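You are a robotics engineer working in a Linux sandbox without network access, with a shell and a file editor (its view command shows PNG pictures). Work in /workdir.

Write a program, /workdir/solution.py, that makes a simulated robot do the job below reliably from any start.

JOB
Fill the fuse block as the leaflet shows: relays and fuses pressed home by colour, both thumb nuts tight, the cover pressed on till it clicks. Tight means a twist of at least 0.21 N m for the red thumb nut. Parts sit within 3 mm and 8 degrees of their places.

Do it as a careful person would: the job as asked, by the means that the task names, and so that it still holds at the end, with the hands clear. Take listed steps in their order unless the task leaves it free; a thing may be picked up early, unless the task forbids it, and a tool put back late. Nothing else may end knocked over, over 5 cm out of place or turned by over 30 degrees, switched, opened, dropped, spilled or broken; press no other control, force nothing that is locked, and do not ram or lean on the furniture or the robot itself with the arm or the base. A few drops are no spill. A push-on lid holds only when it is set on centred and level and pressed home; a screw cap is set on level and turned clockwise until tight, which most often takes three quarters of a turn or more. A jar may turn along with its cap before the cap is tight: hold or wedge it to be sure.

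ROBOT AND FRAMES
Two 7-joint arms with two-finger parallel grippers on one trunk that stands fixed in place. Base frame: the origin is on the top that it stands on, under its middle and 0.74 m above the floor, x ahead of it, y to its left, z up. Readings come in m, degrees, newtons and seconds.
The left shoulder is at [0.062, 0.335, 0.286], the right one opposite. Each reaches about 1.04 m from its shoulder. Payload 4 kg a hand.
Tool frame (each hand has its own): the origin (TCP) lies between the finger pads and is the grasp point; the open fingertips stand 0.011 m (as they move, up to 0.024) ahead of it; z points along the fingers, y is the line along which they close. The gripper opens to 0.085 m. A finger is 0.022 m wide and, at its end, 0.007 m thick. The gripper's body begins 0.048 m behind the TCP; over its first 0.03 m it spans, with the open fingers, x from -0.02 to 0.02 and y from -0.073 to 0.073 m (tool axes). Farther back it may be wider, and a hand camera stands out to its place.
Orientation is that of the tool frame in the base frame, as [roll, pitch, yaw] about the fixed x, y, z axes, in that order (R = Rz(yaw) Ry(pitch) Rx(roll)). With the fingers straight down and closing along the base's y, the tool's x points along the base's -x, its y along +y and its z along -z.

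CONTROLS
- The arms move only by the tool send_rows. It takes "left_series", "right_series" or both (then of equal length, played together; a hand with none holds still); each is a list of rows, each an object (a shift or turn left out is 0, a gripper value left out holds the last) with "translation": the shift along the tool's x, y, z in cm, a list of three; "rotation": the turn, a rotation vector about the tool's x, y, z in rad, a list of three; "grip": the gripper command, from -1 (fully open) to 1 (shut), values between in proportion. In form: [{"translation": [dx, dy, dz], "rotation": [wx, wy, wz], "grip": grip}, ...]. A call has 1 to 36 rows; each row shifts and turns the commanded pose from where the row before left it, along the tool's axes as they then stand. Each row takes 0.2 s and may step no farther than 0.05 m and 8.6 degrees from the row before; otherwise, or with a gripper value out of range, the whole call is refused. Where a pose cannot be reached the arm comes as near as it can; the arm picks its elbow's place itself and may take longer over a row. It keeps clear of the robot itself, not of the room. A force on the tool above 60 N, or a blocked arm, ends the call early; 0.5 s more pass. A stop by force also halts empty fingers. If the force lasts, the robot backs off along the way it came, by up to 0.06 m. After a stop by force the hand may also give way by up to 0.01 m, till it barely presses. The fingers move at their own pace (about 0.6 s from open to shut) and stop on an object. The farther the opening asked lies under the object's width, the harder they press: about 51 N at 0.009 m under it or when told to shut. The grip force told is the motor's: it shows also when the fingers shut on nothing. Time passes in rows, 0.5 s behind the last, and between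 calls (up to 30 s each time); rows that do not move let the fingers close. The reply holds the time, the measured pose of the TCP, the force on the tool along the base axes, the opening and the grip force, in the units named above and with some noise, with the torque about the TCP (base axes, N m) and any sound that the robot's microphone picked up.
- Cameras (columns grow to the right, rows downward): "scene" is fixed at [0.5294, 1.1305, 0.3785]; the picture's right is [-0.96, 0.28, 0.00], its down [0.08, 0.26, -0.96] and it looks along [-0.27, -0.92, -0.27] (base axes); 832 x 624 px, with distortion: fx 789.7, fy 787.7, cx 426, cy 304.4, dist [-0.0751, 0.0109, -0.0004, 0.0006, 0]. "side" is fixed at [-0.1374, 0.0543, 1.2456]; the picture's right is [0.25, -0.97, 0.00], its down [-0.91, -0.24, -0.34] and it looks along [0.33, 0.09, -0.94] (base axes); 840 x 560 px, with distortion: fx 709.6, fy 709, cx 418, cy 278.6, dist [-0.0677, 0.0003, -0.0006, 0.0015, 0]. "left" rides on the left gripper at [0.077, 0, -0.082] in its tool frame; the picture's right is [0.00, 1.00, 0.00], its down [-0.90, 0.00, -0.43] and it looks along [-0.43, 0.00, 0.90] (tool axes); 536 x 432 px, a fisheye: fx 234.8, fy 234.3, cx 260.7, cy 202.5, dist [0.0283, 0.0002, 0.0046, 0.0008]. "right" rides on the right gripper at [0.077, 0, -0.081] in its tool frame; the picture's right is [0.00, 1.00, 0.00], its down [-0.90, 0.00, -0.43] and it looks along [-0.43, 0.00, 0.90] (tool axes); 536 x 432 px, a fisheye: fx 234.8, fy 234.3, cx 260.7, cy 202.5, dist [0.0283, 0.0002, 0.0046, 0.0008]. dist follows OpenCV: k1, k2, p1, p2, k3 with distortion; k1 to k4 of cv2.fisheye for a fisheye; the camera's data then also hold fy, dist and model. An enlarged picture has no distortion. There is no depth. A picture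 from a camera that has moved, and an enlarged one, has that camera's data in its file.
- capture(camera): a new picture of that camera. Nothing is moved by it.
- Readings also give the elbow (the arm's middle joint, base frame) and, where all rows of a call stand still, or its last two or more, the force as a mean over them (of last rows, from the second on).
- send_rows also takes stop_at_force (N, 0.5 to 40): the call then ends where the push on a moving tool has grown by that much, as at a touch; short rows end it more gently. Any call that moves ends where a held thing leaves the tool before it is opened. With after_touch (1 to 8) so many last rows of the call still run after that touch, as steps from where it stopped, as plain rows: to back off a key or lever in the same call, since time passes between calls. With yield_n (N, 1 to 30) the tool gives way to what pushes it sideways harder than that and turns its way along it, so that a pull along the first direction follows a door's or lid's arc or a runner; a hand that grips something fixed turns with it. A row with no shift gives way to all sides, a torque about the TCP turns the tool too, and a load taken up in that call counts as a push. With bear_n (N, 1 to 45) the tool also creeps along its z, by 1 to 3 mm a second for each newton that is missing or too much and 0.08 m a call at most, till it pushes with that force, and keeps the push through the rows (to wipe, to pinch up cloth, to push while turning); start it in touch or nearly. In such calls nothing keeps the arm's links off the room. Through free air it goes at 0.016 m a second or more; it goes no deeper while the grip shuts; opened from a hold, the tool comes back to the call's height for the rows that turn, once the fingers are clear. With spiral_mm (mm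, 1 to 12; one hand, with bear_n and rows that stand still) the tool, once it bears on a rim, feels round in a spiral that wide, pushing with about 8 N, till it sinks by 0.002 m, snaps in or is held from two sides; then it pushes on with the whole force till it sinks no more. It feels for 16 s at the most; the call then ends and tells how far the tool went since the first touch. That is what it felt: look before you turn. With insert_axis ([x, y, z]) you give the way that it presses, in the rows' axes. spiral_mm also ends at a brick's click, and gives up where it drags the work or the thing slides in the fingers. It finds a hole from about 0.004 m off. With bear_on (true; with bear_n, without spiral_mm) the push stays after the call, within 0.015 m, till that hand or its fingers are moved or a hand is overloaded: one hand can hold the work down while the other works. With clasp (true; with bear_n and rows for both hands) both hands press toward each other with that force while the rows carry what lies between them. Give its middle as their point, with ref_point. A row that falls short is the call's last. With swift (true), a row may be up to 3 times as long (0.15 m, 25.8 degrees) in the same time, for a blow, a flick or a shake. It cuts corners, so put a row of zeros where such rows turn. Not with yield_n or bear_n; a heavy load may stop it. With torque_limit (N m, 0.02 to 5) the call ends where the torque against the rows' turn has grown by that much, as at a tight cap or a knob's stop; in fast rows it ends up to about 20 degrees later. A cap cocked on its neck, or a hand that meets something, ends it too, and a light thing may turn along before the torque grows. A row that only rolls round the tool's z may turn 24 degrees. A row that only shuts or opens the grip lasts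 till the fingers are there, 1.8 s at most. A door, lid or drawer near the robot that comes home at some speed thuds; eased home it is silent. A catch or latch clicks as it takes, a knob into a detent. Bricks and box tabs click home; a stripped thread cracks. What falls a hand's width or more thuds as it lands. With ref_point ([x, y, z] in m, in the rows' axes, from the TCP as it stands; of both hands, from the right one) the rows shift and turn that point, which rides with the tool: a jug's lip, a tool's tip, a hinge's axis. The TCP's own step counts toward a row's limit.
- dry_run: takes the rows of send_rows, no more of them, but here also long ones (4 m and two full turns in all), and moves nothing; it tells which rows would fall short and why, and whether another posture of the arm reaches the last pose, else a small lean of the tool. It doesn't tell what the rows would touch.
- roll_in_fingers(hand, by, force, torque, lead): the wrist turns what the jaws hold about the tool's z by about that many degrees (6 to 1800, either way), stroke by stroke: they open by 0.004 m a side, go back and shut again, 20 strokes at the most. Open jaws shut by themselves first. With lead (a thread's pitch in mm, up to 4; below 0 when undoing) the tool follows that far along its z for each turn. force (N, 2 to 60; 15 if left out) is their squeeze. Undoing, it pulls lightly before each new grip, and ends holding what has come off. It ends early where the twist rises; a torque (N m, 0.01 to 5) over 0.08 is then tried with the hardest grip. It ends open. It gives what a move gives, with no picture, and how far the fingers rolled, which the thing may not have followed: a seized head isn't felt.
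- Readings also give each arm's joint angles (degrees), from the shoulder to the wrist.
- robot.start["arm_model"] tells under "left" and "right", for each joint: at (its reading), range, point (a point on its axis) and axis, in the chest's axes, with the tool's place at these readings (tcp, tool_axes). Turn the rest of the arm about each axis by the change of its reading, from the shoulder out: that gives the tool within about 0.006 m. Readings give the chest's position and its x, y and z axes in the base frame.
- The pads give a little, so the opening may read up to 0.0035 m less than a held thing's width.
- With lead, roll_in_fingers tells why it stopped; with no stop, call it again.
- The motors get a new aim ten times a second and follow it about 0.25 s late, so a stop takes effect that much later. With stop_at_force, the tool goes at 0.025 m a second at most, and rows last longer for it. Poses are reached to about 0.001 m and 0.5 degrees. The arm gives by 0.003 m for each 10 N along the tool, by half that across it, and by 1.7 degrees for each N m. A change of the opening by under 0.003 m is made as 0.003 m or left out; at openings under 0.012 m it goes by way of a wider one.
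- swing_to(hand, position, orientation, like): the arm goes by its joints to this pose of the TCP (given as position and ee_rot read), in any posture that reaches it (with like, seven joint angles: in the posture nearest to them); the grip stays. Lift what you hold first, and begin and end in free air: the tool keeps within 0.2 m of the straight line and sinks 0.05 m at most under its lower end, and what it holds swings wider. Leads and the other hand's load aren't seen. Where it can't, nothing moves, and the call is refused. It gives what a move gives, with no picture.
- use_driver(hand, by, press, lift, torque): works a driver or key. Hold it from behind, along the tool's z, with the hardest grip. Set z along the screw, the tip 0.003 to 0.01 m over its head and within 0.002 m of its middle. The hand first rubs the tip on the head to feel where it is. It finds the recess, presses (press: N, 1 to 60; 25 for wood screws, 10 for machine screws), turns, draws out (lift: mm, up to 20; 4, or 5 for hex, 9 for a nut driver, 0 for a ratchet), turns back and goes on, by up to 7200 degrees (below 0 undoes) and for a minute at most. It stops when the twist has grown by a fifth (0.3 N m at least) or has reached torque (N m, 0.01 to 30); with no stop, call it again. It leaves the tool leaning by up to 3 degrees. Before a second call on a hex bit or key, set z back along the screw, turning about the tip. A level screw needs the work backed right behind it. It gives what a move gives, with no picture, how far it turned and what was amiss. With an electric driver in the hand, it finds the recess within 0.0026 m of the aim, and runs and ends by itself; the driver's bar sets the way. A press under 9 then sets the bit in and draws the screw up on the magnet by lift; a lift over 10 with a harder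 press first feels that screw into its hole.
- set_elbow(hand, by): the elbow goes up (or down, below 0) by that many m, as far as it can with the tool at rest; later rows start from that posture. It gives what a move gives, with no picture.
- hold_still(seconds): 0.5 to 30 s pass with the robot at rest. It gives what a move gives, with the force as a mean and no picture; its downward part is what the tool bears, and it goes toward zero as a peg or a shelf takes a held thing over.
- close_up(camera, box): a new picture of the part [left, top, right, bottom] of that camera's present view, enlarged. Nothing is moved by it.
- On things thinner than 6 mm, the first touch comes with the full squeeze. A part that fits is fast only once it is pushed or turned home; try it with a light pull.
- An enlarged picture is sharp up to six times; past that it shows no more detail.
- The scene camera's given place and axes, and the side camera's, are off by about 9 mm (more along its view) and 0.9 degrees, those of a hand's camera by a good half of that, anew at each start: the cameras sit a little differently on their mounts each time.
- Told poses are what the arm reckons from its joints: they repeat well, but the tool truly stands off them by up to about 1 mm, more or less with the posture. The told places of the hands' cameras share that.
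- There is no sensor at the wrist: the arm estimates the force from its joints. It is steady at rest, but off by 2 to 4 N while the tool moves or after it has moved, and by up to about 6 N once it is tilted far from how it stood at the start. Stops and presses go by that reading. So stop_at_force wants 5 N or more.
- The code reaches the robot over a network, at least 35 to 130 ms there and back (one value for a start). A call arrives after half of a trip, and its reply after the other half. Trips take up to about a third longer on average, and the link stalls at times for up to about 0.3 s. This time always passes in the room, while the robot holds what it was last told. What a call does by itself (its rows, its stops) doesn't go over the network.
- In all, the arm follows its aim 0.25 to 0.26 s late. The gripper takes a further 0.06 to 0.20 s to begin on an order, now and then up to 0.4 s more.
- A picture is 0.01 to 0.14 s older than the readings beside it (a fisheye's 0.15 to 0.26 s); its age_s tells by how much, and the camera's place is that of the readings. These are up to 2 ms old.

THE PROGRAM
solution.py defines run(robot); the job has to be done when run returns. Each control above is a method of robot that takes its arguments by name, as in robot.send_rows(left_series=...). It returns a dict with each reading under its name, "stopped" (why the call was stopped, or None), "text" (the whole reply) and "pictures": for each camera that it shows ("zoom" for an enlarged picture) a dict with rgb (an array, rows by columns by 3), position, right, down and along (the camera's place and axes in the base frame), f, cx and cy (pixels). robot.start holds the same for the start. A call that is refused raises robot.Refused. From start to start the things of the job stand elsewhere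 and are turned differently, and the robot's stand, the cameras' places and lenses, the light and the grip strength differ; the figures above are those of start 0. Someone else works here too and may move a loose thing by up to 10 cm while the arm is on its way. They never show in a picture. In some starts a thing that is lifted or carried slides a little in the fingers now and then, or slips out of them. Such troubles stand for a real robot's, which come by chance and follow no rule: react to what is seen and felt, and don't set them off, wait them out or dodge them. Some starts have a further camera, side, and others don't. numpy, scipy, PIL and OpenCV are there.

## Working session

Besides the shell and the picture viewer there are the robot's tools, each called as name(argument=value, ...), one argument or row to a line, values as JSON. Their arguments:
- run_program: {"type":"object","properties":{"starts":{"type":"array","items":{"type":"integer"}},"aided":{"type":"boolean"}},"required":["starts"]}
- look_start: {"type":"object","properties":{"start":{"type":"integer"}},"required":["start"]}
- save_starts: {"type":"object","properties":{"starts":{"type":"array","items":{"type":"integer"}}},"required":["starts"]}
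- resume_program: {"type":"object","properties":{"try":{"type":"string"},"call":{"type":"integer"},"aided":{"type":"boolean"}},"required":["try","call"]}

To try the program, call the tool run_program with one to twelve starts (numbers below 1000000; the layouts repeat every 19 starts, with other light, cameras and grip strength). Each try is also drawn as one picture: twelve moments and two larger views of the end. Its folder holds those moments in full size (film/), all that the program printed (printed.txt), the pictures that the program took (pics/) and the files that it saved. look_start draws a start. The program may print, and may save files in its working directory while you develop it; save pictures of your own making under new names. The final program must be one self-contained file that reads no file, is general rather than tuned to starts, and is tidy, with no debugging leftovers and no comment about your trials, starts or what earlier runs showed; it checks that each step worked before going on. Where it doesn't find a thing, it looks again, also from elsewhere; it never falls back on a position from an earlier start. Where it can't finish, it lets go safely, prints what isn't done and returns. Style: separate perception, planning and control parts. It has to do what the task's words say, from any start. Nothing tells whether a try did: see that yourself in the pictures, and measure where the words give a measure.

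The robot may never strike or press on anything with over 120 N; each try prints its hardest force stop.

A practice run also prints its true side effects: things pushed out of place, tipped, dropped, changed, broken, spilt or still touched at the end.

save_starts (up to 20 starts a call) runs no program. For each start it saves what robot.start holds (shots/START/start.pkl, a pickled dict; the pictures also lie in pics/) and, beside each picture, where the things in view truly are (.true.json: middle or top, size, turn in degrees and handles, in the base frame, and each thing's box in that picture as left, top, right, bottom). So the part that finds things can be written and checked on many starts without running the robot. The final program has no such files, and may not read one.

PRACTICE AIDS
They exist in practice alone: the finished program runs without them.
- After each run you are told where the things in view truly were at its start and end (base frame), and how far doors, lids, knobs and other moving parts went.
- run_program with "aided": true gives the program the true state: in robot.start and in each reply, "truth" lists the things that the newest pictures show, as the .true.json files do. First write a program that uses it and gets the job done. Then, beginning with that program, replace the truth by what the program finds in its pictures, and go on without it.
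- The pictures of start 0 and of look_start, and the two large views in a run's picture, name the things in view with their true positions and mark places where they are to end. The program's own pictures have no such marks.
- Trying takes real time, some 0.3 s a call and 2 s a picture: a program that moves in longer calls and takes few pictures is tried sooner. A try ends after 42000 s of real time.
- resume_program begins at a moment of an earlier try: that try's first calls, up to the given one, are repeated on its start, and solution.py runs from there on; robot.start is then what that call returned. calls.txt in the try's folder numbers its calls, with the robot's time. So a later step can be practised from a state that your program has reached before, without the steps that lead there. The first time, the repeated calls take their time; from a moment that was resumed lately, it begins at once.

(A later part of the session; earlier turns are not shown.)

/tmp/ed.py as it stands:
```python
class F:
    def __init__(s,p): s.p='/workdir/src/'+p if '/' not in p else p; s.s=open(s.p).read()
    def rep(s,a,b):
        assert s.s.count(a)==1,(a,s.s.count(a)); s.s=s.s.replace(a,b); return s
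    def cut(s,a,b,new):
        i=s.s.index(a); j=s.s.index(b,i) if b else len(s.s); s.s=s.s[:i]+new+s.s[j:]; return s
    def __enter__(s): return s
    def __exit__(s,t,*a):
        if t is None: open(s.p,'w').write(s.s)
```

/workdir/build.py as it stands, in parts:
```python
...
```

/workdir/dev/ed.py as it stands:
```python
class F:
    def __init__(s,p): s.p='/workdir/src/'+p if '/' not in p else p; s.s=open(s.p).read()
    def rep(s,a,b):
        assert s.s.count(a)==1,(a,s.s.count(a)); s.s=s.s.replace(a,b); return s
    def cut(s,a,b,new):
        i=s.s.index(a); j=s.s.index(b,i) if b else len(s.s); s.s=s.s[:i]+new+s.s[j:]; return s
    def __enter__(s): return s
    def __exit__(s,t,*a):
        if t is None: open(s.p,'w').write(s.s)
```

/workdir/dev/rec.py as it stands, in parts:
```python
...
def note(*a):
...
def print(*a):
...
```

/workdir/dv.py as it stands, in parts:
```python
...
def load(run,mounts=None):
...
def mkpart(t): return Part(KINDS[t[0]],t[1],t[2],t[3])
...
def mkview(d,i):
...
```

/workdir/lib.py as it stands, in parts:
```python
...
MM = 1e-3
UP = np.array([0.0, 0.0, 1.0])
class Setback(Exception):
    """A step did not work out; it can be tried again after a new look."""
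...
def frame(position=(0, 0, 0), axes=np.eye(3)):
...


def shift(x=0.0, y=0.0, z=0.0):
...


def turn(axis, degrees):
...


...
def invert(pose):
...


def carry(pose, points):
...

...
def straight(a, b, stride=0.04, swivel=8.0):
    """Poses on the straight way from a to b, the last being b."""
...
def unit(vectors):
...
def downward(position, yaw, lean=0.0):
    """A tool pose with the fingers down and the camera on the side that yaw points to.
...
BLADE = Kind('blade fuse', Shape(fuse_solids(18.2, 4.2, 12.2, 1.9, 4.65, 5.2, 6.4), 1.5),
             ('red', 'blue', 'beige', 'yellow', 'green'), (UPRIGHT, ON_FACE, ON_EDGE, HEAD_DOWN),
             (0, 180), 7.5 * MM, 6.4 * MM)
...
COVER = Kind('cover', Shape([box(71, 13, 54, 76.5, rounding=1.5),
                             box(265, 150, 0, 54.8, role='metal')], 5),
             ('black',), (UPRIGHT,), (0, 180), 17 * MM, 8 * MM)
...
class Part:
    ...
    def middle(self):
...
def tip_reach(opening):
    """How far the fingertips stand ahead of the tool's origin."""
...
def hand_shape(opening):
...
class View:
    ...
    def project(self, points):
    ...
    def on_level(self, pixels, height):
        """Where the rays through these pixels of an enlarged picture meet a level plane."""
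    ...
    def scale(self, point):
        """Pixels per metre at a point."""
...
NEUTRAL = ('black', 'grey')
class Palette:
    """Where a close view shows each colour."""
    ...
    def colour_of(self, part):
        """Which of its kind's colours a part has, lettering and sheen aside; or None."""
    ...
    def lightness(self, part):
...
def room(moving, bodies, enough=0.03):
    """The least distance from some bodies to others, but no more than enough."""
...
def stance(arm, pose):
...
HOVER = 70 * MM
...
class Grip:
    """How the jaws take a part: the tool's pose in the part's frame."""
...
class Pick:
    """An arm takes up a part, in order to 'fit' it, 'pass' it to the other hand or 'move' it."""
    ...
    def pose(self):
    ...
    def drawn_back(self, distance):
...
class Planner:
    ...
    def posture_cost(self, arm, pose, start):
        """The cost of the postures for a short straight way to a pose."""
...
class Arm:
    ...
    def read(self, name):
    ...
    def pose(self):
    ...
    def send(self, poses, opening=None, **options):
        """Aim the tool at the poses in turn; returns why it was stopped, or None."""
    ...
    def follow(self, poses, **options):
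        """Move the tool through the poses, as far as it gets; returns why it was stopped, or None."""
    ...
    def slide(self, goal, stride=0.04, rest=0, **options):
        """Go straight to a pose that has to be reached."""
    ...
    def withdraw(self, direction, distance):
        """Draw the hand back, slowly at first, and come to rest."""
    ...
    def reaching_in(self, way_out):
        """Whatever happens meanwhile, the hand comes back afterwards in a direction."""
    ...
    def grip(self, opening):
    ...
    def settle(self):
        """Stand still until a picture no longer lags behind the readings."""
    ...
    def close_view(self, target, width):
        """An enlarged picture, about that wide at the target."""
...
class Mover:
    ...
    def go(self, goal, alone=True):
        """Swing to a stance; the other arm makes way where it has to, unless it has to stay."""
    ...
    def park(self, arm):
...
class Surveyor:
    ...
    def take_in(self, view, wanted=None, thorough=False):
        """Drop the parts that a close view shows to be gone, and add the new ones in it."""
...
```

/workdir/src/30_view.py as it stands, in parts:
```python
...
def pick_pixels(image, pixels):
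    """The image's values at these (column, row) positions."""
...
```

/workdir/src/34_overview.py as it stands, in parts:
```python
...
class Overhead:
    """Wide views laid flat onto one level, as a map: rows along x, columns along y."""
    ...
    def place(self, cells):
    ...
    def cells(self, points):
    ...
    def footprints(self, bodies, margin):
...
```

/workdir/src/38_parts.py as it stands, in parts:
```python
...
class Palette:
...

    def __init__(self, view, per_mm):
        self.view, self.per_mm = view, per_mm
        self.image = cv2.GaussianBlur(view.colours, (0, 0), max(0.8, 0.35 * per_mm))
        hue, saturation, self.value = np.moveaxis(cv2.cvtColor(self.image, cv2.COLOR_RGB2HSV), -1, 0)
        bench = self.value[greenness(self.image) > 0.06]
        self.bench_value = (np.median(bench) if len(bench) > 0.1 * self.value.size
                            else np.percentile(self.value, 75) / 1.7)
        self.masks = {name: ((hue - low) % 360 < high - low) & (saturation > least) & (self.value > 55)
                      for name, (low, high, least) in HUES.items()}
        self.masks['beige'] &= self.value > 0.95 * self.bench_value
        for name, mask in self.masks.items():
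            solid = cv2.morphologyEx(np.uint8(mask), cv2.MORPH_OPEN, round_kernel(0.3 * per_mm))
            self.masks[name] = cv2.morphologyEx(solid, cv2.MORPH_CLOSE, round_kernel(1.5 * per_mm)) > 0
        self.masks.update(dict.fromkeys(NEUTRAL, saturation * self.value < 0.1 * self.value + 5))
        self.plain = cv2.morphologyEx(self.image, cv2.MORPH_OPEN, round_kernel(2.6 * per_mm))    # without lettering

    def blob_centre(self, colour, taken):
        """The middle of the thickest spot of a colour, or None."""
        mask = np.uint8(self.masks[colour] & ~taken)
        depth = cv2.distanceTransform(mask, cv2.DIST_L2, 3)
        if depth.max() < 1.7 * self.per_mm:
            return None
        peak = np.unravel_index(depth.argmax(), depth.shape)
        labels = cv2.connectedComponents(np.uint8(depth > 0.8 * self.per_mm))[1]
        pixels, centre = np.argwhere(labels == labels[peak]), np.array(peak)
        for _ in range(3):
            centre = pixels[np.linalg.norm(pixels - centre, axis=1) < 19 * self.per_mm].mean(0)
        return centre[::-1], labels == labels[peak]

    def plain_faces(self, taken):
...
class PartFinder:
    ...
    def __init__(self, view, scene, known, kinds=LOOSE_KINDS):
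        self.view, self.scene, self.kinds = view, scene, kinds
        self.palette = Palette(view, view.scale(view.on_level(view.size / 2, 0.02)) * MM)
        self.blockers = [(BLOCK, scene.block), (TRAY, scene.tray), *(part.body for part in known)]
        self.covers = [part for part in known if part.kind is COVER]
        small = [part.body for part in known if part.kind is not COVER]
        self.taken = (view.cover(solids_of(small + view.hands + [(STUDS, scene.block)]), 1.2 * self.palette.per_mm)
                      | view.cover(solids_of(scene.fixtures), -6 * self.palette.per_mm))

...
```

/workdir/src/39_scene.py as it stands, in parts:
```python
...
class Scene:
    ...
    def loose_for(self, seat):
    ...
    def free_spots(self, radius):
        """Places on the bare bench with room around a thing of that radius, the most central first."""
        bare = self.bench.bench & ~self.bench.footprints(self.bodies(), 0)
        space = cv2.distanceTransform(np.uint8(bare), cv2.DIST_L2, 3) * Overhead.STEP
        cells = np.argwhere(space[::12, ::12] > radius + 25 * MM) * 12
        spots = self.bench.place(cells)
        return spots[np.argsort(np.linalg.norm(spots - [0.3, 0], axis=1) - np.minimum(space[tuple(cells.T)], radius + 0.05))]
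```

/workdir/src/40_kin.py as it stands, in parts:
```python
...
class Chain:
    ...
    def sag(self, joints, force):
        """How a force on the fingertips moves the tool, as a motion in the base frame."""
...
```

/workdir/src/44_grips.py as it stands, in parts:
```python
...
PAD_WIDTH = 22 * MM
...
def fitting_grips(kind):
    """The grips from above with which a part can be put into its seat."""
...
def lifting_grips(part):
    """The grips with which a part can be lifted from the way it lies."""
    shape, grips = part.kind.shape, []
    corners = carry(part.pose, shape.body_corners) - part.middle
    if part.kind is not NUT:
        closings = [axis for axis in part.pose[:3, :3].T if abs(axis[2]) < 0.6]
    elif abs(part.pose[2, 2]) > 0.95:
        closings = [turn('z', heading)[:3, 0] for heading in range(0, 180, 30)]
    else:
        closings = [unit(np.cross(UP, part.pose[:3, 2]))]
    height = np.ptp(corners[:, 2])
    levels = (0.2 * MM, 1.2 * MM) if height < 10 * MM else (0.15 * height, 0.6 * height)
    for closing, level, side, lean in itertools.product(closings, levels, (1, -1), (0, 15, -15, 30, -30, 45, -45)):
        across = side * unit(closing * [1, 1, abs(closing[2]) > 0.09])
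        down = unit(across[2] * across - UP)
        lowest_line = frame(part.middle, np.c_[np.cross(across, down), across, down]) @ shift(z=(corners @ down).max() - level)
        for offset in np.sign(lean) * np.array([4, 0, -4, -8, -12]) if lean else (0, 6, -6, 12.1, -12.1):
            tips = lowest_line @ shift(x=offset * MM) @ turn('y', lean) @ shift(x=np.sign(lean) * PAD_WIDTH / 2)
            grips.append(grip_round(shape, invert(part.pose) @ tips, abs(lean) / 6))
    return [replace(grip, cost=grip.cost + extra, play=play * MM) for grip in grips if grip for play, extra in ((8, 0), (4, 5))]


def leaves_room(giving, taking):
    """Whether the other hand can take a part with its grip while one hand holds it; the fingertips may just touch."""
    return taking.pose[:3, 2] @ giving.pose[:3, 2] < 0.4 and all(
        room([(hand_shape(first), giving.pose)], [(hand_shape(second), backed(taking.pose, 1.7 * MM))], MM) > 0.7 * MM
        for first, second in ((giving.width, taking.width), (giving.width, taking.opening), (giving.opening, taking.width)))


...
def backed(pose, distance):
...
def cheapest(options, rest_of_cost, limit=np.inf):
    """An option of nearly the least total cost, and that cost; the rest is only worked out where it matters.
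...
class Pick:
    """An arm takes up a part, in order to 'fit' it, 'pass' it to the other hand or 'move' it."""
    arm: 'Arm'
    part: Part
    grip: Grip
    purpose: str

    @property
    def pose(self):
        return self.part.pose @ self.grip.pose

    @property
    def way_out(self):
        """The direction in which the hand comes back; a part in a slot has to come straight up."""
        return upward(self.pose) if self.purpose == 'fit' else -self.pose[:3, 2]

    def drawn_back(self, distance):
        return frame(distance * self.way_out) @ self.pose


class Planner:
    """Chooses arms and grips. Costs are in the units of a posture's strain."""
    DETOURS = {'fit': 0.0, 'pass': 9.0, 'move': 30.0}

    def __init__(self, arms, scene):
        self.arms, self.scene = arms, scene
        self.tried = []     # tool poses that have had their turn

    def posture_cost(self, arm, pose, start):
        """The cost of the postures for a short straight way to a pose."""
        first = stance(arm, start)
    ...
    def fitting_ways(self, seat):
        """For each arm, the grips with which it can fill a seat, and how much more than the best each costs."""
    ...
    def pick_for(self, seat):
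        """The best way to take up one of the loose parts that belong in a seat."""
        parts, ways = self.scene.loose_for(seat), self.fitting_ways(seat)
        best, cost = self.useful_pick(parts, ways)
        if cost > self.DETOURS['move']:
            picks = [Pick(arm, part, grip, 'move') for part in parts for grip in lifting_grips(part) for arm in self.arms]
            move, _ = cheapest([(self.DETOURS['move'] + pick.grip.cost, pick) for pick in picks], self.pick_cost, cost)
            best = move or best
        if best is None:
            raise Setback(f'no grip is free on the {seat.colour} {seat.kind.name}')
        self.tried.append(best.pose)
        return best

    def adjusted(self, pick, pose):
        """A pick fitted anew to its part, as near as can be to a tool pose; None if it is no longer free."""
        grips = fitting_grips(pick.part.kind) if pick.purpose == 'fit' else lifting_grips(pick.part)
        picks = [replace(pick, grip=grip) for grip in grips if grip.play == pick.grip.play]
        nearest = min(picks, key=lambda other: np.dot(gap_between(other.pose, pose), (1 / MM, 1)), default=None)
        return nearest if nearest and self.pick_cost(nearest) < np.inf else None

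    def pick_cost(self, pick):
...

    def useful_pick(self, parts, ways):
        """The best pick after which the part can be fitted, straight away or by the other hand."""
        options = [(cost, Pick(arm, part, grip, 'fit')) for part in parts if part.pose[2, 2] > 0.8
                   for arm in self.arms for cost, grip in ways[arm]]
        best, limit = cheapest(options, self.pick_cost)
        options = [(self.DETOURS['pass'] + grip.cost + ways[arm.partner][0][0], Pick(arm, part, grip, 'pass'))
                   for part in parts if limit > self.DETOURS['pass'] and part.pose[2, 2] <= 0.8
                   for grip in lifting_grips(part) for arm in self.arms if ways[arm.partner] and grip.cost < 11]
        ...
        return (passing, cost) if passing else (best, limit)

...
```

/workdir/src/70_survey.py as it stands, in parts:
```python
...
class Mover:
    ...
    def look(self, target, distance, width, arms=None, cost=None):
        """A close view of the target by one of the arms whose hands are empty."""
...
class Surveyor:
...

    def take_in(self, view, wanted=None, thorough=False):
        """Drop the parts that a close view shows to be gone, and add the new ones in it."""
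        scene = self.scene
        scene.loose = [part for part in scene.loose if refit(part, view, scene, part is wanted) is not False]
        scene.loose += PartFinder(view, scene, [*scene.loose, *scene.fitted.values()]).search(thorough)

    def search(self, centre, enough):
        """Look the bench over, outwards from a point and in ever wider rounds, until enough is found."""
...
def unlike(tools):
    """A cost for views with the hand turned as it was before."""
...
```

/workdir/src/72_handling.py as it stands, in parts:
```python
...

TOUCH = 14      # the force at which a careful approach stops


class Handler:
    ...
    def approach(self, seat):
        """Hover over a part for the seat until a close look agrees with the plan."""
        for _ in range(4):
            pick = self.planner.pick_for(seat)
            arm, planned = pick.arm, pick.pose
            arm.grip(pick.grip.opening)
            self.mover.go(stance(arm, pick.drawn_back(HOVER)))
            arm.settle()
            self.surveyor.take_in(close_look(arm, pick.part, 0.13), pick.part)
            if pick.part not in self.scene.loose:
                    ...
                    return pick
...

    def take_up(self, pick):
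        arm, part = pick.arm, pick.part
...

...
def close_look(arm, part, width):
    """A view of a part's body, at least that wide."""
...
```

View /tmp/v.png

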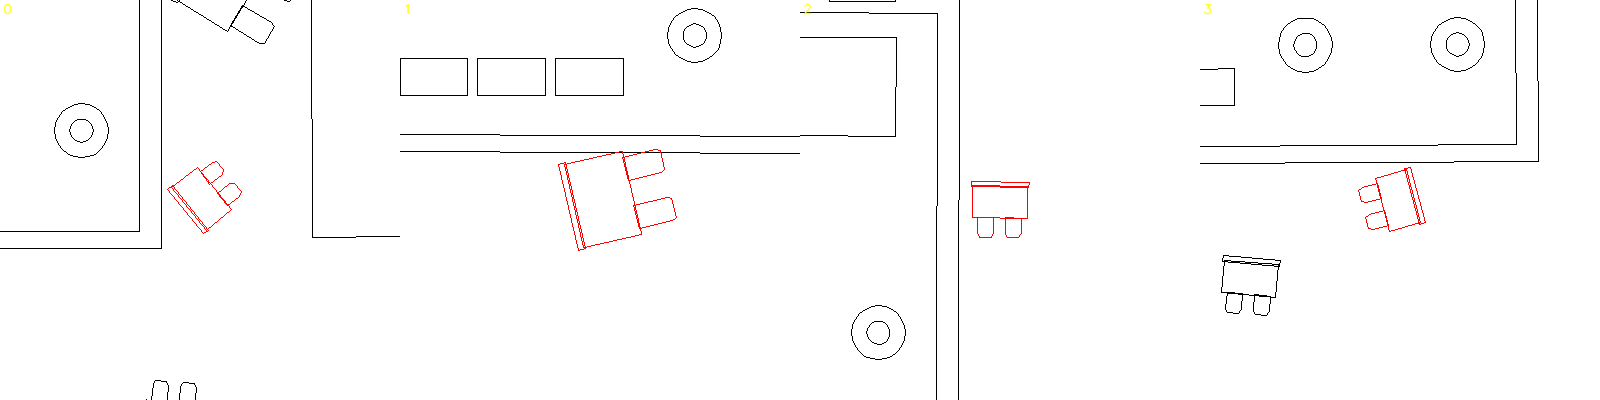

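```bash
cd /workdir && cat > dev/t_drag.py <<'E'
def _test(J):
    L,R=J.arms; sc=J.scene
    R.grip(0.013); R.withdraw(-R.aim[:3,2],0.08)
    J.mover.park(L)
    def near(m): return min([p for p in sc.loose if p.kind is BLADE],key=lambda p:np.linalg.norm(p.middle-m))
    def see(m):
        J.surveyor.take_in(R.close_view(m,0.15)); return near(m)
    part=[p for p in sc.loose if p.kind is BLADE and p.colour=='green'][0]
    for force,d in ((4,(0,-0.03)),(8,(-0.03,0)),(14,(0.0,0.015))):
        R.grip(0)
        touch=min([downward(part.middle*[1,1,0]+[0,0,0.0048+tip_reach(0)],yaw) for yaw in (0,180)],key=lambda T:(lambda s:s.strain+s.travel/90 if s else 99)(stance(R,T)))
        J.mover.go(stance(R,shift(z=0.07)@touch)); R.slide(shift(z=0.002)@touch,0.01)
        down=shift(z=-force*0.3*MM)@touch; R.send([down]*3); note('down',R.read('force'),(R.pose-touch)[:3,3]/MM)
        end=shift(*d)@down; R.send(straight(down,end,4*MM)+[end]); note('end',R.read('force'),(R.pose-end)[:3,3]/MM)
        R.grip(0); R.withdraw(UP,0.07); R.grip(0.04); R.settle(); m=part.middle; part=see(m+[*d,0]); note('dragged',force,d,(part.middle-m)/MM)
    for k in range(5):
        shape=BLADE.shape; G=[]
        for side in (1,-1):
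            across=side*unit(part.pose[:3,2]*[1,1,0]); T=frame(part.middle*[1,1,0]+[0,0,(0.2,0.2,-0.6,1.0,0.2)[k]*MM],np.c_[np.cross(across,-UP),across,-UP])
            tips=invert(part.pose)@T; x,y,z=carry(invert(tips),shape.skeleton).T
            G.append(Grip(tips@shift(y=(y.min()+y.max())/2,z=-tip_reach(np.ptp(y))),np.ptp(y)))
        pick=min([Pick(R,part,g,'move') for g in G],key=lambda p:J.planner.posture_cost(R,p.pose,p.drawn_back(HOVER)))
        R.grip(pick.grip.opening); J.mover.go(stance(R,pick.drawn_back(HOVER))); m=part.middle
        R.slide(pick.drawn_back(0.012),0.02); R.slide(pick.pose,4*MM,rest=1); R.grip(0); w=R.opening
        R.slide(shift(z=0.05,y=-0.05)@R.aim); R.slide(pick.drawn_back(0.001),0.02,rest=1); note('pins',k,w,R.opening)
        R.grip(pick.grip.opening); R.withdraw(UP,0.07); part=see(m); note('  moved',(part.middle-m)/MM)
E
python build.py dev/rec.py dev/t_drag.py "resume=('022_start39',594,120)"
```

```text
2444 lines
```

resume_program(
  try="022_start39",
  call=594,
  aided=true,
)

```text
start 39: the program ran to its end; ended at 1300 s after 8 calls; force stops 0; side effects: fb blade3 is still touched; fb relay5 is still touched; picture: runs/025_start39/film.png
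truly, at the start (base frame, m): main fuse middle [0.352, -0.202, 0.028], turned -89.0 degrees; black plug-in relay middle [0.4, -0.118, 0.025], turned -89.0 degrees; grey plug-in relay middle [0.398, -0.022, 0.025], turned -89.0 degrees; green plug-in relay middle [0.401, -0.165, 0.025], turned -89.0 degrees; black plug-in relay middle [0.402, -0.213, 0.025], turned -89.0 degrees; grey plug-in relay middle [0.399, -0.07, 0.025], turned -89.0 degrees; orange maxi fuse middle [0.342, -0.103, 0.023], turned -89.0 degrees; blue maxi fuse middle [0.34, -0.019, 0.023], turned -89.0 degrees; green maxi fuse middle [0.343, -0.144, 0.023], turned -89.0 degrees; red maxi fuse middle [0.341, -0.061, 0.023], turned -89.0 degrees; red blade fuse middle [0.112, -0.057, 0.002], turned -159.0 degrees; blue blade fuse middle [0.189, 0.123, 0.002], turned 91.0 degrees; beige blade fuse middle [0.083, -0.129, 0.002], turned 154.0 degrees; yellow blade fuse middle [0.138, 0.133, 0.002], turned -146.0 degrees; blue blade fuse middle [0.286, -0.131, 0.021], turned -89.0 degrees; green blade fuse middle [0.354, 0.097, 0.002], turned -8.0 degrees
truly, at the end (base frame, m): main fuse middle [0.277, 0.159, 0.045], turned -90.0 degrees; black plug-in relay middle [0.359, 0.336, 0.055], turned -90.0 degrees; grey plug-in relay middle [0.359, 0.288, 0.056], turned -90.0 degrees; green plug-in relay middle [0.359, 0.24, 0.056], turned -90.0 degrees; black plug-in relay middle [0.359, 0.192, 0.055], turned -90.0 degrees; grey plug-in relay middle [0.359, 0.144, 0.055], turned -90.0 degrees; orange maxi fuse middle [0.3, 0.343, 0.054], turned 90.0 degrees; blue maxi fuse middle [0.3, 0.304, 0.054], turned -90.0 degrees; green maxi fuse middle [0.3, 0.265, 0.054], turned -90.0 degrees; red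 maxi fuse middle [0.3, 0.226, 0.054], turned -90.0 degrees; red blade fuse middle [0.446, 0.048, 0.009], turned 104.0 degrees; blue blade fuse middle [0.189, 0.123, 0.002], turned 91.0 degrees; beige blade fuse middle [0.294, 0.657, 0.337], turned -60.0 degrees; blue blade fuse middle [0.263, 0.323, 0.046], turned -90.0 degrees; green blade fuse middle [0.354, 0.097, 0.002], turned -8.0 degrees; red thumb nut middle [0.277, 0.133, 0.055], turned -122.0 degrees
Traceback (most recent call last):
  File "solution.py", line 2556, in run
    try: (globals().get('_test') or Job.do)(J)
         ~~~~~~~~~~~~~~~~~~~~~~~~~~~~~~~~~~^^^
  File "solution.py", line 2576, in _test
    J.mover.go(stance(R,shift(z=0.07)@touch)); R.slide(shift(z=0.002)@touch,0.01)
                                               ~~~~~~~^^^^^^^^^^^^^^^^^^^^^^^^^^^
  File "solution.py", line 1823, in slide
    raise Setback(f'the {self.side} hand did not get through: {stopped or "it fell short"}')
<run_path>.Setback: the right hand did not get through: it fell short
```

```bash
cd /workdir && ./lg 025 220
```

```text
#602 t1300 v0 CRASH Traceback (most recent call last): |   File "solution.py", line 2556, in run |     try: (globals().get('_test') or Job.do)(J) |          ~~~~~~~~~~~~~~~~~~~~~~~~~~~~~~~~~~^^^ |   File "solution.py", l
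#602 t1300 v0 END real 21 cpu 1
```

```bash
cd /workdir && sed -i "s/p.colour=='green'\]\[0\]/p.colour=='blue'][0]/; s/((4,(0,-0.03)),(8,(-0.03,0)),(14,(0.0,0.015)))/((4,(0,-0.04)),(8,(0,-0.04)),(14,(0.0,-0.03)))/" dev/t_drag.py && python build.py dev/rec.py dev/t_drag.py "resume=('022_start39',594,120)"
```

```text
2444 lines
```

resume_program(
  try="022_start39",
  call=594,
)

```text
start 39: the program ran to its end; ended at 1373 s after 62 calls; force stops 1, the hardest at 60 N; side effects: fb blade2 is still touched; fb blade3 is still touched; picture: runs/026_start39/film.png
truly, at the start (base frame, m): main fuse middle [0.352, -0.202, 0.028], turned -89.0 degrees; black plug-in relay middle [0.4, -0.118, 0.025], turned -89.0 degrees; grey plug-in relay middle [0.398, -0.022, 0.025], turned -89.0 degrees; green plug-in relay middle [0.401, -0.165, 0.025], turned -89.0 degrees; black plug-in relay middle [0.402, -0.213, 0.025], turned -89.0 degrees; grey plug-in relay middle [0.399, -0.07, 0.025], turned -89.0 degrees; orange maxi fuse middle [0.342, -0.103, 0.023], turned -89.0 degrees; blue maxi fuse middle [0.34, -0.019, 0.023], turned -89.0 degrees; green maxi fuse middle [0.343, -0.144, 0.023], turned -89.0 degrees; red maxi fuse middle [0.341, -0.061, 0.023], turned -89.0 degrees; red blade fuse middle [0.112, -0.057, 0.002], turned -159.0 degrees; blue blade fuse middle [0.189, 0.123, 0.002], turned 91.0 degrees; beige blade fuse middle [0.083, -0.129, 0.002], turned 154.0 degrees; yellow blade fuse middle [0.138, 0.133, 0.002], turned -146.0 degrees; blue blade fuse middle [0.286, -0.131, 0.021], turned -89.0 degrees; green blade fuse middle [0.354, 0.097, 0.002], turned -8.0 degrees
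truly, at the end (base frame, m): main fuse middle [0.277, 0.159, 0.045], turned -90.0 degrees; black plug-in relay middle [0.359, 0.336, 0.055], turned -90.0 degrees; grey plug-in relay middle [0.359, 0.288, 0.056], turned -90.0 degrees; green plug-in relay middle [0.359, 0.24, 0.056], turned -90.0 degrees; black plug-in relay middle [0.359, 0.192, 0.055], turned -90.0 degrees; grey plug-in relay middle [0.359, 0.144, 0.056], turned -90.0 degrees; orange maxi fuse middle [0.3, 0.343, 0.054], turned 90.0 degrees; blue maxi fuse middle [0.3, 0.304, 0.054], turned -90.0 degrees; green maxi fuse middle [0.3, 0.265, 0.054], turned -90.0 degrees; red maxi fuse middle [0.3, 0.226, 0.054], turned -90.0 degrees; red blade fuse middle [0.446, 0.048, 0.009], turned 104.0 degrees; blue blade fuse middle [0.115, 0.018, 0.002], turned 103.0 degrees; beige blade fuse middle [0.293, 0.656, 0.337], turned -60.0 degrees; yellow blade fuse middle [0.138, 0.133, 0.002], turned -146.0 degrees; blue blade fuse middle [0.263, 0.323, 0.046], turned -90.0 degrees; green blade fuse middle [0.354, 0.097, 0.002], turned -8.0 degrees
Traceback (most recent call last):
  File "solution.py", line 2556, in run
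    try: (globals().get('_test') or Job.do)(J)
         ~~~~~~~~~~~~~~~~~~~~~~~~~~~~~~~~~~^^^
  File "solution.py", line 2589, in _test
    R.slide(shift(z=0.05,y=-0.05)@R.aim); R.slide(pick.drawn_back(0.001),0.02,rest=1); note('pins',k,w,R.opening)
                                          ~~~~~~~^^^^^^^^^^^^^^^^^^^^^^^^^^^^^^^^^^^^
  File "solution.py", line 1823, in slide
    raise Setback(f'the {self.side} hand did not get through: {stopped or "it fell short"}')
<run_path>.Setback: the right hand did not get through: it fell short
```

```bash
cd /workdir && ./lg 026 220
```

```text
#602 t1300 v0 down [0.5, 0.0, 3.3] [ 0.042  0.186 -0.489]
#603 t1303 v0 end [0.6, 0.3, 4.9] [-0.058  0.286  0.811]
#608 t1308 v1 dragged 4 (0, -0.04) [ -5.826 -39.409   0.088]
#612 t1314 v1 down [0.6, -1.0, 6.3] [ 0.168 -0.005 -0.289]
#613 t1316 v1 end [-0.1, 1.6, 5.7] [0.568 1.795 2.011]
#618 t1322 v2 dragged 8 (0, -0.04) [ -1.431 -37.716   0.027]
#622 t1328 v2 down [-1.7, -1.8, 10.8] [ 0.5    0.31  -0.289]
#623 t1330 v2 end [0.4, 2.9, 9.0] [0.2   3.01  3.711]
#628 t1335 v3 dragged 14 (0.0, -0.03) [ -0.053 -29.302  -0.009]
#635 t1348 v3 pins 0 0.0 0.0
#638 t1352 v4   moved [-31.585   2.368  -0.094]
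#645 t1360 v4 pins 1 0.0 0.0
#648 t1364 v5   moved [-13.806   1.119   0.075]
#653 t1370 v5     send_rows right F [0.9, -0.6, 9.9] w 0.018 stopped in row 1 (right hand): the force on the tool passed its limit at 60 N (the readings are from after the stop); the commanded pose is now the measured on
#656 t1373 v5 CRASH Traceback (most recent call last): |   File "solution.py", line 2556, in run |     try: (globals().get('_test') or Job.do)(J) |          ~~~~~~~~~~~~~~~~~~~~~~~~~~~~~~~~~~^^^ |   File "solution.py", l
#656 t1373 v5 END real 99 cpu 3
```

```bash
cd /workdir && sed -n '/^class Overhead/,/^def /p' src/34_overview.py && ./py - <<'E'
from dv import *
from collections import Counter
res=Counter()
for run in ('022_start39','022_start51','015_start21'):
    d=pickle.load(open(f'runs/{run}/rec.pkl','rb'))
    for i,r in enumerate(d['views'][:-1]):
        if r['tag']=='approach':
            v=mkview(d,i); st=d['views'][i+1]['state']; pal=Palette(v,v.scale(v.on_level(v.size/2,0.02))*MM)
            P=[mkpart(p) for p in st['loose']]; P=[p for p in P if p.kind is not COVER]
            if not P: continue
            p=min(P,key=lambda p:np.linalg.norm(v.project(p.middle)-v.size/2))
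            if np.linalg.norm(v.project(p.middle)-v.size/2)>60: continue
            c=pal.colour_of(p); res[p.kind.name,p.colour,c]+=1
            if p.colour in NEUTRAL: print(run,i,p.colour,'%.2f'%pal.lightness(p),end='; ')
print(res)
E
```

```text
class Overhead:
    """Wide views laid flat onto one level, as a map: rows along x, columns along y."""
    STEP = 2.5 * MM
    CORNER = np.array([-0.15, -1.1])

    def __init__(self, views, height, known=()):
        grid = np.stack(np.mgrid[:400, :880], -1) * self.STEP + self.CORNER
        points = np.dstack([grid, np.full(grid.shape[:2], height)])
        self.rgb, best = np.zeros((*grid.shape[:2], 3), np.float32), np.full(grid.shape[:2], 0.6)
        for view in views:
            pixels, steepness = view.project(points), unit(view.eye - points)[..., 2]
            across, down = np.moveaxis((pixels - view.centre) / view.focal, -1, 0)
            past_fingers = (down < 0.13) | ((np.abs(across) < 0.27) & (down < 0.45))
            clear = view.holds(pixels) & past_fingers & (np.hypot(across, down) < 1.0) & (steepness > 0.6)
            colours = pick_pixels(view.colours, pixels)
            bench = clear & (greenness(colours) > 0.04)
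            take = clear & (steepness > best)
            if bench.sum() > 1000:
                self.rgb[take], best[take] = colours[take] * 110 / np.median(colours[bench]), steepness[take]
        self.seen = best > 0.6
        self.hue, self.saturation, self.value = np.moveaxis(cv2.cvtColor(self.rgb, cv2.COLOR_RGB2HSV), -1, 0)
        self.green = greenness(self.rgb) > 0.04
        spots = cv2.findNonZero(cv2.erode(np.uint8(self.green & (self.value > 70)), np.ones((9, 9))))
        self.bench = cv2.fillConvexPoly(np.zeros(best.shape, np.uint8), cv2.convexHull(spots), 1) > 0
        self.dark = np.clip((125 - self.value) / 50, 0, 1) * (self.bench & ~self.green)
        self.white = np.clip((self.rgb.min(2) - 120) / 20, 0, 1) * (self.bench & ~self.green)
        self.open = self.bench & ~self.footprints(known, 25 * MM)

    def place(self, cells):
        return np.asarray(cells) * self.STEP + self.CORNER

    def cells(self, points):
        return (np.asarray(points)[..., :2] - self.CORNER) / self.STEP

    def near(self, point, reach=0.05):
        """Whether some of the bench lies within reach of a point."""
        low, high = np.maximum(self.cells([point - reach, point + reach]), 0).astype(int)
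        return self.bench[low[0]:high[0], low[1]:high[1]].any()

    def footprints(self, bodies, margin):
        covered = np.zeros(self.seen.shape, np.uint8)
        for shape, pose in bodies:
            outline = cv2.convexHull(np.int32(self.cells(carry(pose, shape.corners))[:, ::-1]))
            cv2.fillConvexPoly(covered, outline, 1)
        return cv2.distanceTransform(1 - covered, cv2.DIST_L2, 3) * self.STEP <= margin

    def matches(self, image, layers, count=3, headings=range(0, 360, 3)):
        """The level poses on the open bench at which a pattern fits the image best, with their scores.

        The pattern is painted in layers; each is a weight for the image's mean over it and
        a list of rectangles (width, depth, x, y in mm).
        """
        reach = max(np.hypot(w / 2 + abs(x), d / 2 + abs(y)) for _, layer in layers for w, d, x, y in layer)
        half = int(reach * MM / self.STEP)
        offsets = np.stack(np.mgrid[-half:half + 1, -half:half + 1], -1) * self.STEP / MM
        best, turned = np.zeros(image.shape), np.zeros(image.shape)
        for heading in headings:
            local, painted = offsets @ turn('z', heading)[:2, :2], np.full(offsets.shape[:2], -1)
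            for number, (_, layer) in enumerate(layers):
                for width, depth, x, y in layer:
                    painted[(np.abs(local[..., 0] - x) <= width / 2) & (np.abs(local[..., 1] - y) <= depth / 2)] = number
            pattern = sum(weight * (painted == number) / np.sum(painted == number)
                          for number, (weight, _) in enumerate(layers))
            score = cv2.filter2D(np.float32(image), -1, np.float32(pattern)) * self.open
            turned[score > best], best = heading, np.maximum(best, score)
        found = []
        for _ in range(count):
            row, column = np.unravel_index(best.argmax(), best.shape)
            found.append((shift(*self.place((row, column))) @ turn('z', turned[row, column]), best[row, column]))
            cv2.circle(best, (int(column), int(row)), 16, 0, -1)
        return found


def spot_block(views):
022_start39 38 black 0.50; 022_start39 42 grey 1.30; 022_start39 50 black 0.47; 022_start39 54 grey 1.29; 022_start51 41 black 0.63; 022_start51 45 grey 1.16; 022_start51 53 black 0.47; 022_start51 61 grey 1.26; 015_start21 33 black 0.47; 015_start21 40 grey 1.32; 015_start21 48 black 0.44; 015_start21 52 grey 1.28; Counter({('blade fuse', 'red', 'red'): 16, ('thumb nut', 'red', 'red'): 8, ('relay', 'black', 'black'): 6, ('relay', 'grey', 'grey'): 6, ('blade fuse', 'blue', 'blue'): 4, ('main fuse', 'teal', 'teal'): 3, ('relay', 'green', 'green'): 3, ('maxi fuse', 'orange', 'orange'): 3, ('maxi fuse', 'blue', 'blue'): 3, ('maxi fuse', 'green', 'green'): 3, ('maxi fuse', 'red', 'red'): 3, ('blade fuse', 'green', 'green'): 3, ('blade fuse', 'beige', 'beige'): 2, ('blade fuse', 'yellow', 'yellow'): 1, ('blade fuse', 'red', None): 1})
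```

```bash
cd /workdir && ./py - <<'E'
from ed import F
with F('34_overview.py') as f:
    f.rep("self.open = self.bench & ~self.footprints(known, 25 * MM)","self.open = self.bench & (self.clearances(known) > 25 * MM)")
    f.rep('''    def footprints(self, bodies, margin):
        covered = np.zeros(self.seen.shape, np.uint8)
''','''    def clearances(self, bodies, bench_edge=False):
        """For each cell, how far it is from the nearest body as seen from above, or else from the bench's edge."""
        covered = np.uint8(~self.bench & bench_edge)
''')
    f.rep("cv2.DIST_L2, 3) * self.STEP <= margin","cv2.DIST_L2, 3) * self.STEP")
with F('39_scene.py') as f:
    f.rep('''        bare = self.bench.bench & ~self.bench.footprints(self.bodies(), 0)
        space = cv2.distanceTransform(np.uint8(bare), cv2.DIST_L2, 3) * Overhead.STEP
''','''        space = self.bench.clearances(self.bodies(), bench_edge=True)
''')
with F('38_parts.py') as f:
    f.rep('''    def __init__(self, view, per_mm):
        self.view, self.per_mm = view, per_mm
''','''    def __init__(self, view):
        per_mm = view.scale(view.on_level(view.size / 2, 0.02)) * MM
        self.view, self.per_mm = view, per_mm
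''')
    f.rep("Palette(view, view.scale(view.on_level(view.size / 2, 0.02)) * MM)","Palette(view)")
with F('70_survey.py') as f:
    f.rep('''is not False]
        scene.loose +=''','''is not False]
        if wanted in scene.loose and wanted.kind is not COVER and Palette(view).colour_of(wanted) not in (None, wanted.colour):
            scene.loose.remove(wanted)
        scene.loose +=''')
    f.rep('''    def take_in(self''','''    def look_again(self, part):
        """Check on a loose part from another side than it was last seen from."""
        cost = unlike([view.tool for view in part.views])
        self.take_in(self.mover.look(part.middle, 0.2, max(0.15, 3 * part.kind.shape.radius), cost=cost), part)

    def take_in(self''')
with F('44_grips.py') as f:
    f.rep("(0.2 * MM, 1.2 * MM)","(0.4 * MM, 1.2 * MM)")
    f.rep('''def leaves_room(''','''def dragging_grips(part):
    """The poses in which the shut fingers are just over a part, to press on it and drag it along."""
    top, grips = frame([*part.middle[:2], carry(part.pose, part.kind.shape.corners)[:, 2].max() + 0.5 * MM]), []
    for yaw, (lean, offset) in itertools.product(range(0, 360, 30), ((0, 0), (0, 7), (0, -7), (20, 0), (-20, 0), (40, 0), (-40, 0))):
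        tips = top @ downward((0, 0, 0), yaw, lean) @ shift(x=offset * MM + np.sign(lean) * PAD_WIDTH / 2)
        grips.append(Grip(invert(part.pose) @ backed(tips, tip_reach(0)), 0.0, abs(lean) / 6 + abs(offset) / 4, 0.0))
    return grips


def grips_for(purpose, part):
    return fitting_grips(part.kind) if purpose == 'fit' else dragging_grips(part) if purpose == 'drag' else lifting_grips(part)


def leaves_room(''')
    f.rep('''"""An arm takes up a part, in order to 'fit' it, 'pass' it to the other hand or 'move' it."""''','''"""An arm goes for a part, to 'fit' it, 'pass' it to the other hand, or 'move' or 'drag' it to a better place."""''')
    f.rep("'move': 30.0}","'move': 30.0, 'drag': 38.0}")
    f.cut('''        """The best way to take up one''','''    def adjusted(''','''        """The best way to go for one of the loose parts that belong in a seat, or None."""
        parts, ways = self.scene.loose_for(seat), self.fitting_ways(seat)
        best, limit = self.useful_pick(parts, ways)
        for purpose, rest_of_cost in (('move', self.pick_cost), ('drag', self.drag_cost)):
            options = [(self.DETOURS[purpose] + grip.cost, Pick(arm, part, grip, purpose)) for part in parts
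                       if limit > self.DETOURS[purpose] for grip in grips_for(purpose, part) for arm in self.arms]
            pick, cost = cheapest(options, rest_of_cost, limit)
            best, limit = pick or best, min(cost, limit)
        self.tried += [best.pose] if best else []
        return best

''')
    f.rep('''        grips = fitting_grips(pick.part.kind) if pick.purpose == 'fit' else lifting_grips(pick.part)
        picks = [replace(pick, grip=grip) for grip in grips if grip.play == pick.grip.play]''','''        picks = [replace(pick, grip=grip) for grip in grips_for(pick.purpose, pick.part) if grip.play == pick.grip.play]''')
    f.rep('''    def useful_pick(''','''    def drag_cost(self, pick):
        cost = self.pick_cost(pick)
        return cost if cost == np.inf else cost + self.drag_way(pick)[1]

    def drag_way(self, pick):
        """The level shift that best drags a part into the open, and its cost."""
        bodies, bench = self.scene.bodies(without=pick.part), self.scene.bench
        space = bench.clearances(bodies, bench_edge=True)
        hand, shape = hand_shape(0), pick.part.kind.shape
        tightest = min(room([(shape, shift(z=2 * MM) @ pick.part.pose)], bodies), MM) - 0.3 * MM

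        def way_cost(way):
            moves = [frame(way * share) for share in np.linspace(0, 1, int(np.linalg.norm(way) / (8 * MM)))[1:]]
            free = (room([(shape, move @ shift(z=2 * MM) @ pick.part.pose) for move in moves], bodies) > tightest
                    and room([(hand, move @ pick.pose) for move in moves], bodies) > MM)
            return self.posture_cost(pick.arm, frame(way) @ pick.pose, pick.pose) / 4 if free else np.inf

        ways = [length * turn('z', heading)[:3, 0] for length in (0.03, 0.05, 0.08, 0.11) for heading in range(0, 360, 30)]
        clearances = pick_pixels(space, bench.cells(pick.part.middle + ways)[:, ::-1])
        return cheapest([(200 * max(0.06 - clear, 0) + 30 * np.linalg.norm(way), way)
                         for way, clear in zip(ways, clearances) if clear > shape.radius], way_cost)

    def useful_pick(''')
with F('72_handling.py') as f:
    f.rep('''        for _ in range(3):
            pick = self.approach(seat)
            self.take_up(pick)
''','''        for _ in range(4):
            pick = self.approach(seat)
            if pick.purpose == 'drag':
                self.drag(pick)
                continue
            self.take_up(pick)
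''')
    f.rep('''            pick = self.planner.pick_for(seat)
''','''            pick = self.planner.pick_for(seat)
            if pick is None:
                self.surveyor.look_again(self.scene.loose_for(seat)[0])
                raise Setback('the fingers find no room at the part')
''')
    f.rep('''    def take_up(''','''    def drag(self, pick):
        """Press on a part with the shut fingers, draw it into the open and look where it has come to."""
        arm, (way, _) = pick.arm, self.planner.drag_way(pick)
        if way is None:
            raise Setback(f'there is no way to drag the {pick.part} clear')
        with arm.reaching_in(pick.way_out):
            arm.slide(pick.drawn_back(12 * MM), 0.02)
            arm.slide(pick.pose, 4 * MM, rest=1, stop_at_force=TOUCH)
            pressing = arm.chain.sag(arm.joints, -DRAGGING * UP) @ shift(z=-0.5 * MM) @ pick.pose
            arm.follow([pressing] * 2 + straight(pressing, frame(way) @ pressing, 4 * MM))
        pick.part.pose, pick.part.views = frame(way) @ pick.part.pose, []
        arm.grip(0.04)
        self.surveyor.take_in(close_look(arm, pick.part, 0.13), pick.part)

    def take_up(''')
    f.rep("TOUCH = 14      # the force at which a careful approach stops","TOUCH = 14      # the force at which a careful approach stops\nDRAGGING = 8    # the force with which a fingertip presses on a part that it drags")
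E
grep -n "footprints\|self.seen\|\.seen" src/*.py; sed -n '/^def pick_pixels/,/^def /p' src/30_view.py; sed -n '/def sag/,/^    def /p' src/40_kin.py; sed -n '/^class Chain/,$p' src/40_kin.py | head -100
```

```text
src/34_overview.py:37:        self.seen = best > 0.6
src/34_overview.py:109:    shade = (np.log(110 / np.clip(overhead.value, 30, 110)) + 0.5 * dull) * (overhead.seen & overhead.open)
def pick_pixels(image, pixels):
    """The image's values at these (column, row) positions."""
    pixels = np.asarray(pixels, np.float32)
    flat = pixels.reshape(-1, 2)
    rows = -(-len(flat) // 1024)
    grid = np.resize(flat, (rows, min(len(flat), 1024), 2))
    values = cv2.remap(image, grid, None, cv2.INTER_LINEAR, borderMode=cv2.BORDER_REPLICATE)
    return values.reshape(-1, *image.shape[2:])[:len(flat)].reshape(pixels.shape[:-1] + image.shape[2:])
    def sag(self, joints, force):
        """How a force on the fingertips moves the tool, as a motion in the base frame."""
        tool, points, axes = self.forward(joints)
        torques = np.cross(axes, carry(tool, [0, 0, 0.03]) - points) @ force
        bent = self.forward(joints + self.JOINT_GIVE * torques)[0]
        return bent @ frame(self.TOOL_GIVE * (force @ tool[:3, :3])) @ invert(tool)

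    def spine(self, joints):
class Chain:
    """One arm as a chain of seven joint axes. Joint angles are in degrees."""
    JOINT_GIVE = np.array([1, 1, 1, 1, 2, 2, 2]) * 0.053    # degrees for each N m
    TOOL_GIVE = np.array([0.17, 0.17, 0.35]) * MM           # for each N, along the tool's axes

    def __init__(self, model, chest):
        self.at = np.array(model['at'])
        self.low, self.high = np.array(model['range']).T
        self.points = carry(chest, model['point'])
        self.axes = unit(np.array(model['axis']) @ chest[:3, :3].T)
        tool_axes = Rotation.from_matrix(np.array(model['tool_axes']).T).as_matrix()
        self.tool = chest @ frame(model['tcp'], tool_axes)
        self.crosses = [np.cross(np.eye(3), axis) for axis in self.axes]
        self.stretched, points, axes = self.forward(np.zeros(7))
        self.signs = np.sign(axes[range(7), [2, 1, 2, 1, 2, 1, 2]])
        self.shoulder = np.r_[points[0, :2], points[1, 2]]
        self.links = np.diff([*points[1::2, 2], self.stretched[2, 3]])

    def forward(self, joints):
        """The tool's pose, and a point and the axis of each joint."""
        axes_now, origin = np.eye(3), np.zeros(3)
        points, axes = np.empty((7, 3)), np.empty((7, 3))
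        for i, angle in enumerate(np.radians(joints - self.at)):
            cross = self.crosses[i]
            points[i], axes[i] = axes_now @ self.points[i] + origin, axes_now @ self.axes[i]
            axes_now = axes_now @ (np.eye(3) + np.sin(angle) * cross
                                   + (1 - np.cos(angle)) * cross @ cross)
            origin = points[i] - axes_now @ self.points[i]
        return frame(origin, axes_now) @ self.tool, points, axes

    def rough_postures(self, pose, swivel):
        """The postures of an arm without side offsets, for a given third joint angle."""
        upper, fore, hand = self.links
        wrist = pose[:3, 3] - pose[:3, 2] * hand - self.shoulder
        bend = (wrist @ wrist - upper ** 2 - fore ** 2) / (2 * upper * fore)
        if abs(bend) > 1:
            return []
        elbow = np.arccos(bend)
        a, b, c = carry(turn('z', swivel), [fore * np.sin(elbow), 0, upper + fore * bend])
        if abs(wrist[2]) > np.hypot(a, c):
            return []
        lift = np.arccos(wrist[2] / np.hypot(a, c)) - np.arctan2(a, c)
        pan = np.arctan2(wrist[1], wrist[0]) - np.arctan2(b, a * np.cos(lift) + c * np.sin(lift))
        pan, lift, elbow = np.degrees([pan, lift, elbow])
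        forearm = turn('z', pan) @ turn('y', lift) @ turn('z', swivel) @ turn('y', elbow)
        rest = forearm[:3, :3].T @ pose[:3, :3] @ self.stretched[:3, :3].T
        roll, pitch, spin = np.degrees([np.arctan2(rest[1, 2], rest[0, 2]),
                                        np.arccos(np.clip(rest[2, 2], -1, 1)),
                                        np.arctan2(rest[2, 1], -rest[2, 0])])
        return [(np.array([pan, lift, swivel, elbow, *wrist_joints]) * self.signs + 180) % 360 - 180
                for wrist_joints in ((roll, pitch, spin), (roll + 180, -pitch, spin + 180))]

    def polish(self, joints, pose):
        """The nearby posture that reaches the pose exactly, or None."""
        for _ in range(6):
            now, points, axes = self.forward(joints)
            error = np.r_[pose[:3, 3] - now[:3, 3], now[:3, :3] @ rotation_of(invert(now) @ pose)]
            if np.abs(error).max() < 3e-4:
                return joints
            jacobian = np.vstack([np.cross(axes, now[:3, 3] - points).T, axes.T])
            joints = joints + np.degrees(
                jacobian.T @ np.linalg.solve(jacobian @ jacobian.T + 1e-5 * np.eye(6), error))
        return None

    def strain(self, joints):
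        """How awkward a posture is: near a joint's end or a singularity, twisted or far across."""
        room = np.minimum(joints - self.low, self.high - joints)
        if room.min() < 3:
            return np.inf
        return (np.sum(np.maximum(0, 16 - room) ** 2) / 20 + abs(joints[2]) / 12
                + max(0, 25 - abs(joints[5])) / 5 + max(0, 30 - joints[3]) / 5
                + 4 * (joints[5] < 0) + max(0, joints[0] - 60) / 6)

    def posture(self, pose):
        """The easiest posture for a tool pose and its strain; (None, inf) out of reach."""
        found = []
        for swivels in ((0,), (-20, 20, -40, 40, -60, 60)):
            found += [q for swivel in swivels for q in self.rough_postures(pose, swivel)]
            found.sort(key=self.strain)
            if not found or self.strain(found[0]) < 2:
                break
        joints = self.polish(found[0], pose) if found else None
        if joints is None or self.strain(joints) == np.inf:
            return None, np.inf
        return joints, self.strain(joints)

    def sag(self, joints, force):
        """How a force on the fingertips moves the tool, as a motion in the base frame."""
        tool, points, axes = self.forward(joints)
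        torques = np.cross(axes, carry(tool, [0, 0, 0.03]) - points) @ force
        bent = self.forward(joints + self.JOINT_GIVE * torques)[0]
        return bent @ frame(self.TOOL_GIVE * (force @ tool[:3, :3])) @ invert(tool)

    def spine(self, joints):
        """Points along the arm from its shoulder to its gripper."""
        tool, points, _ = self.forward(joints)
        corners = [*points[1::2], carry(tool, [0, 0, -0.14])]
        return np.vstack([np.linspace(a, b, 9) for a, b in zip(corners, corners[1:])])
```

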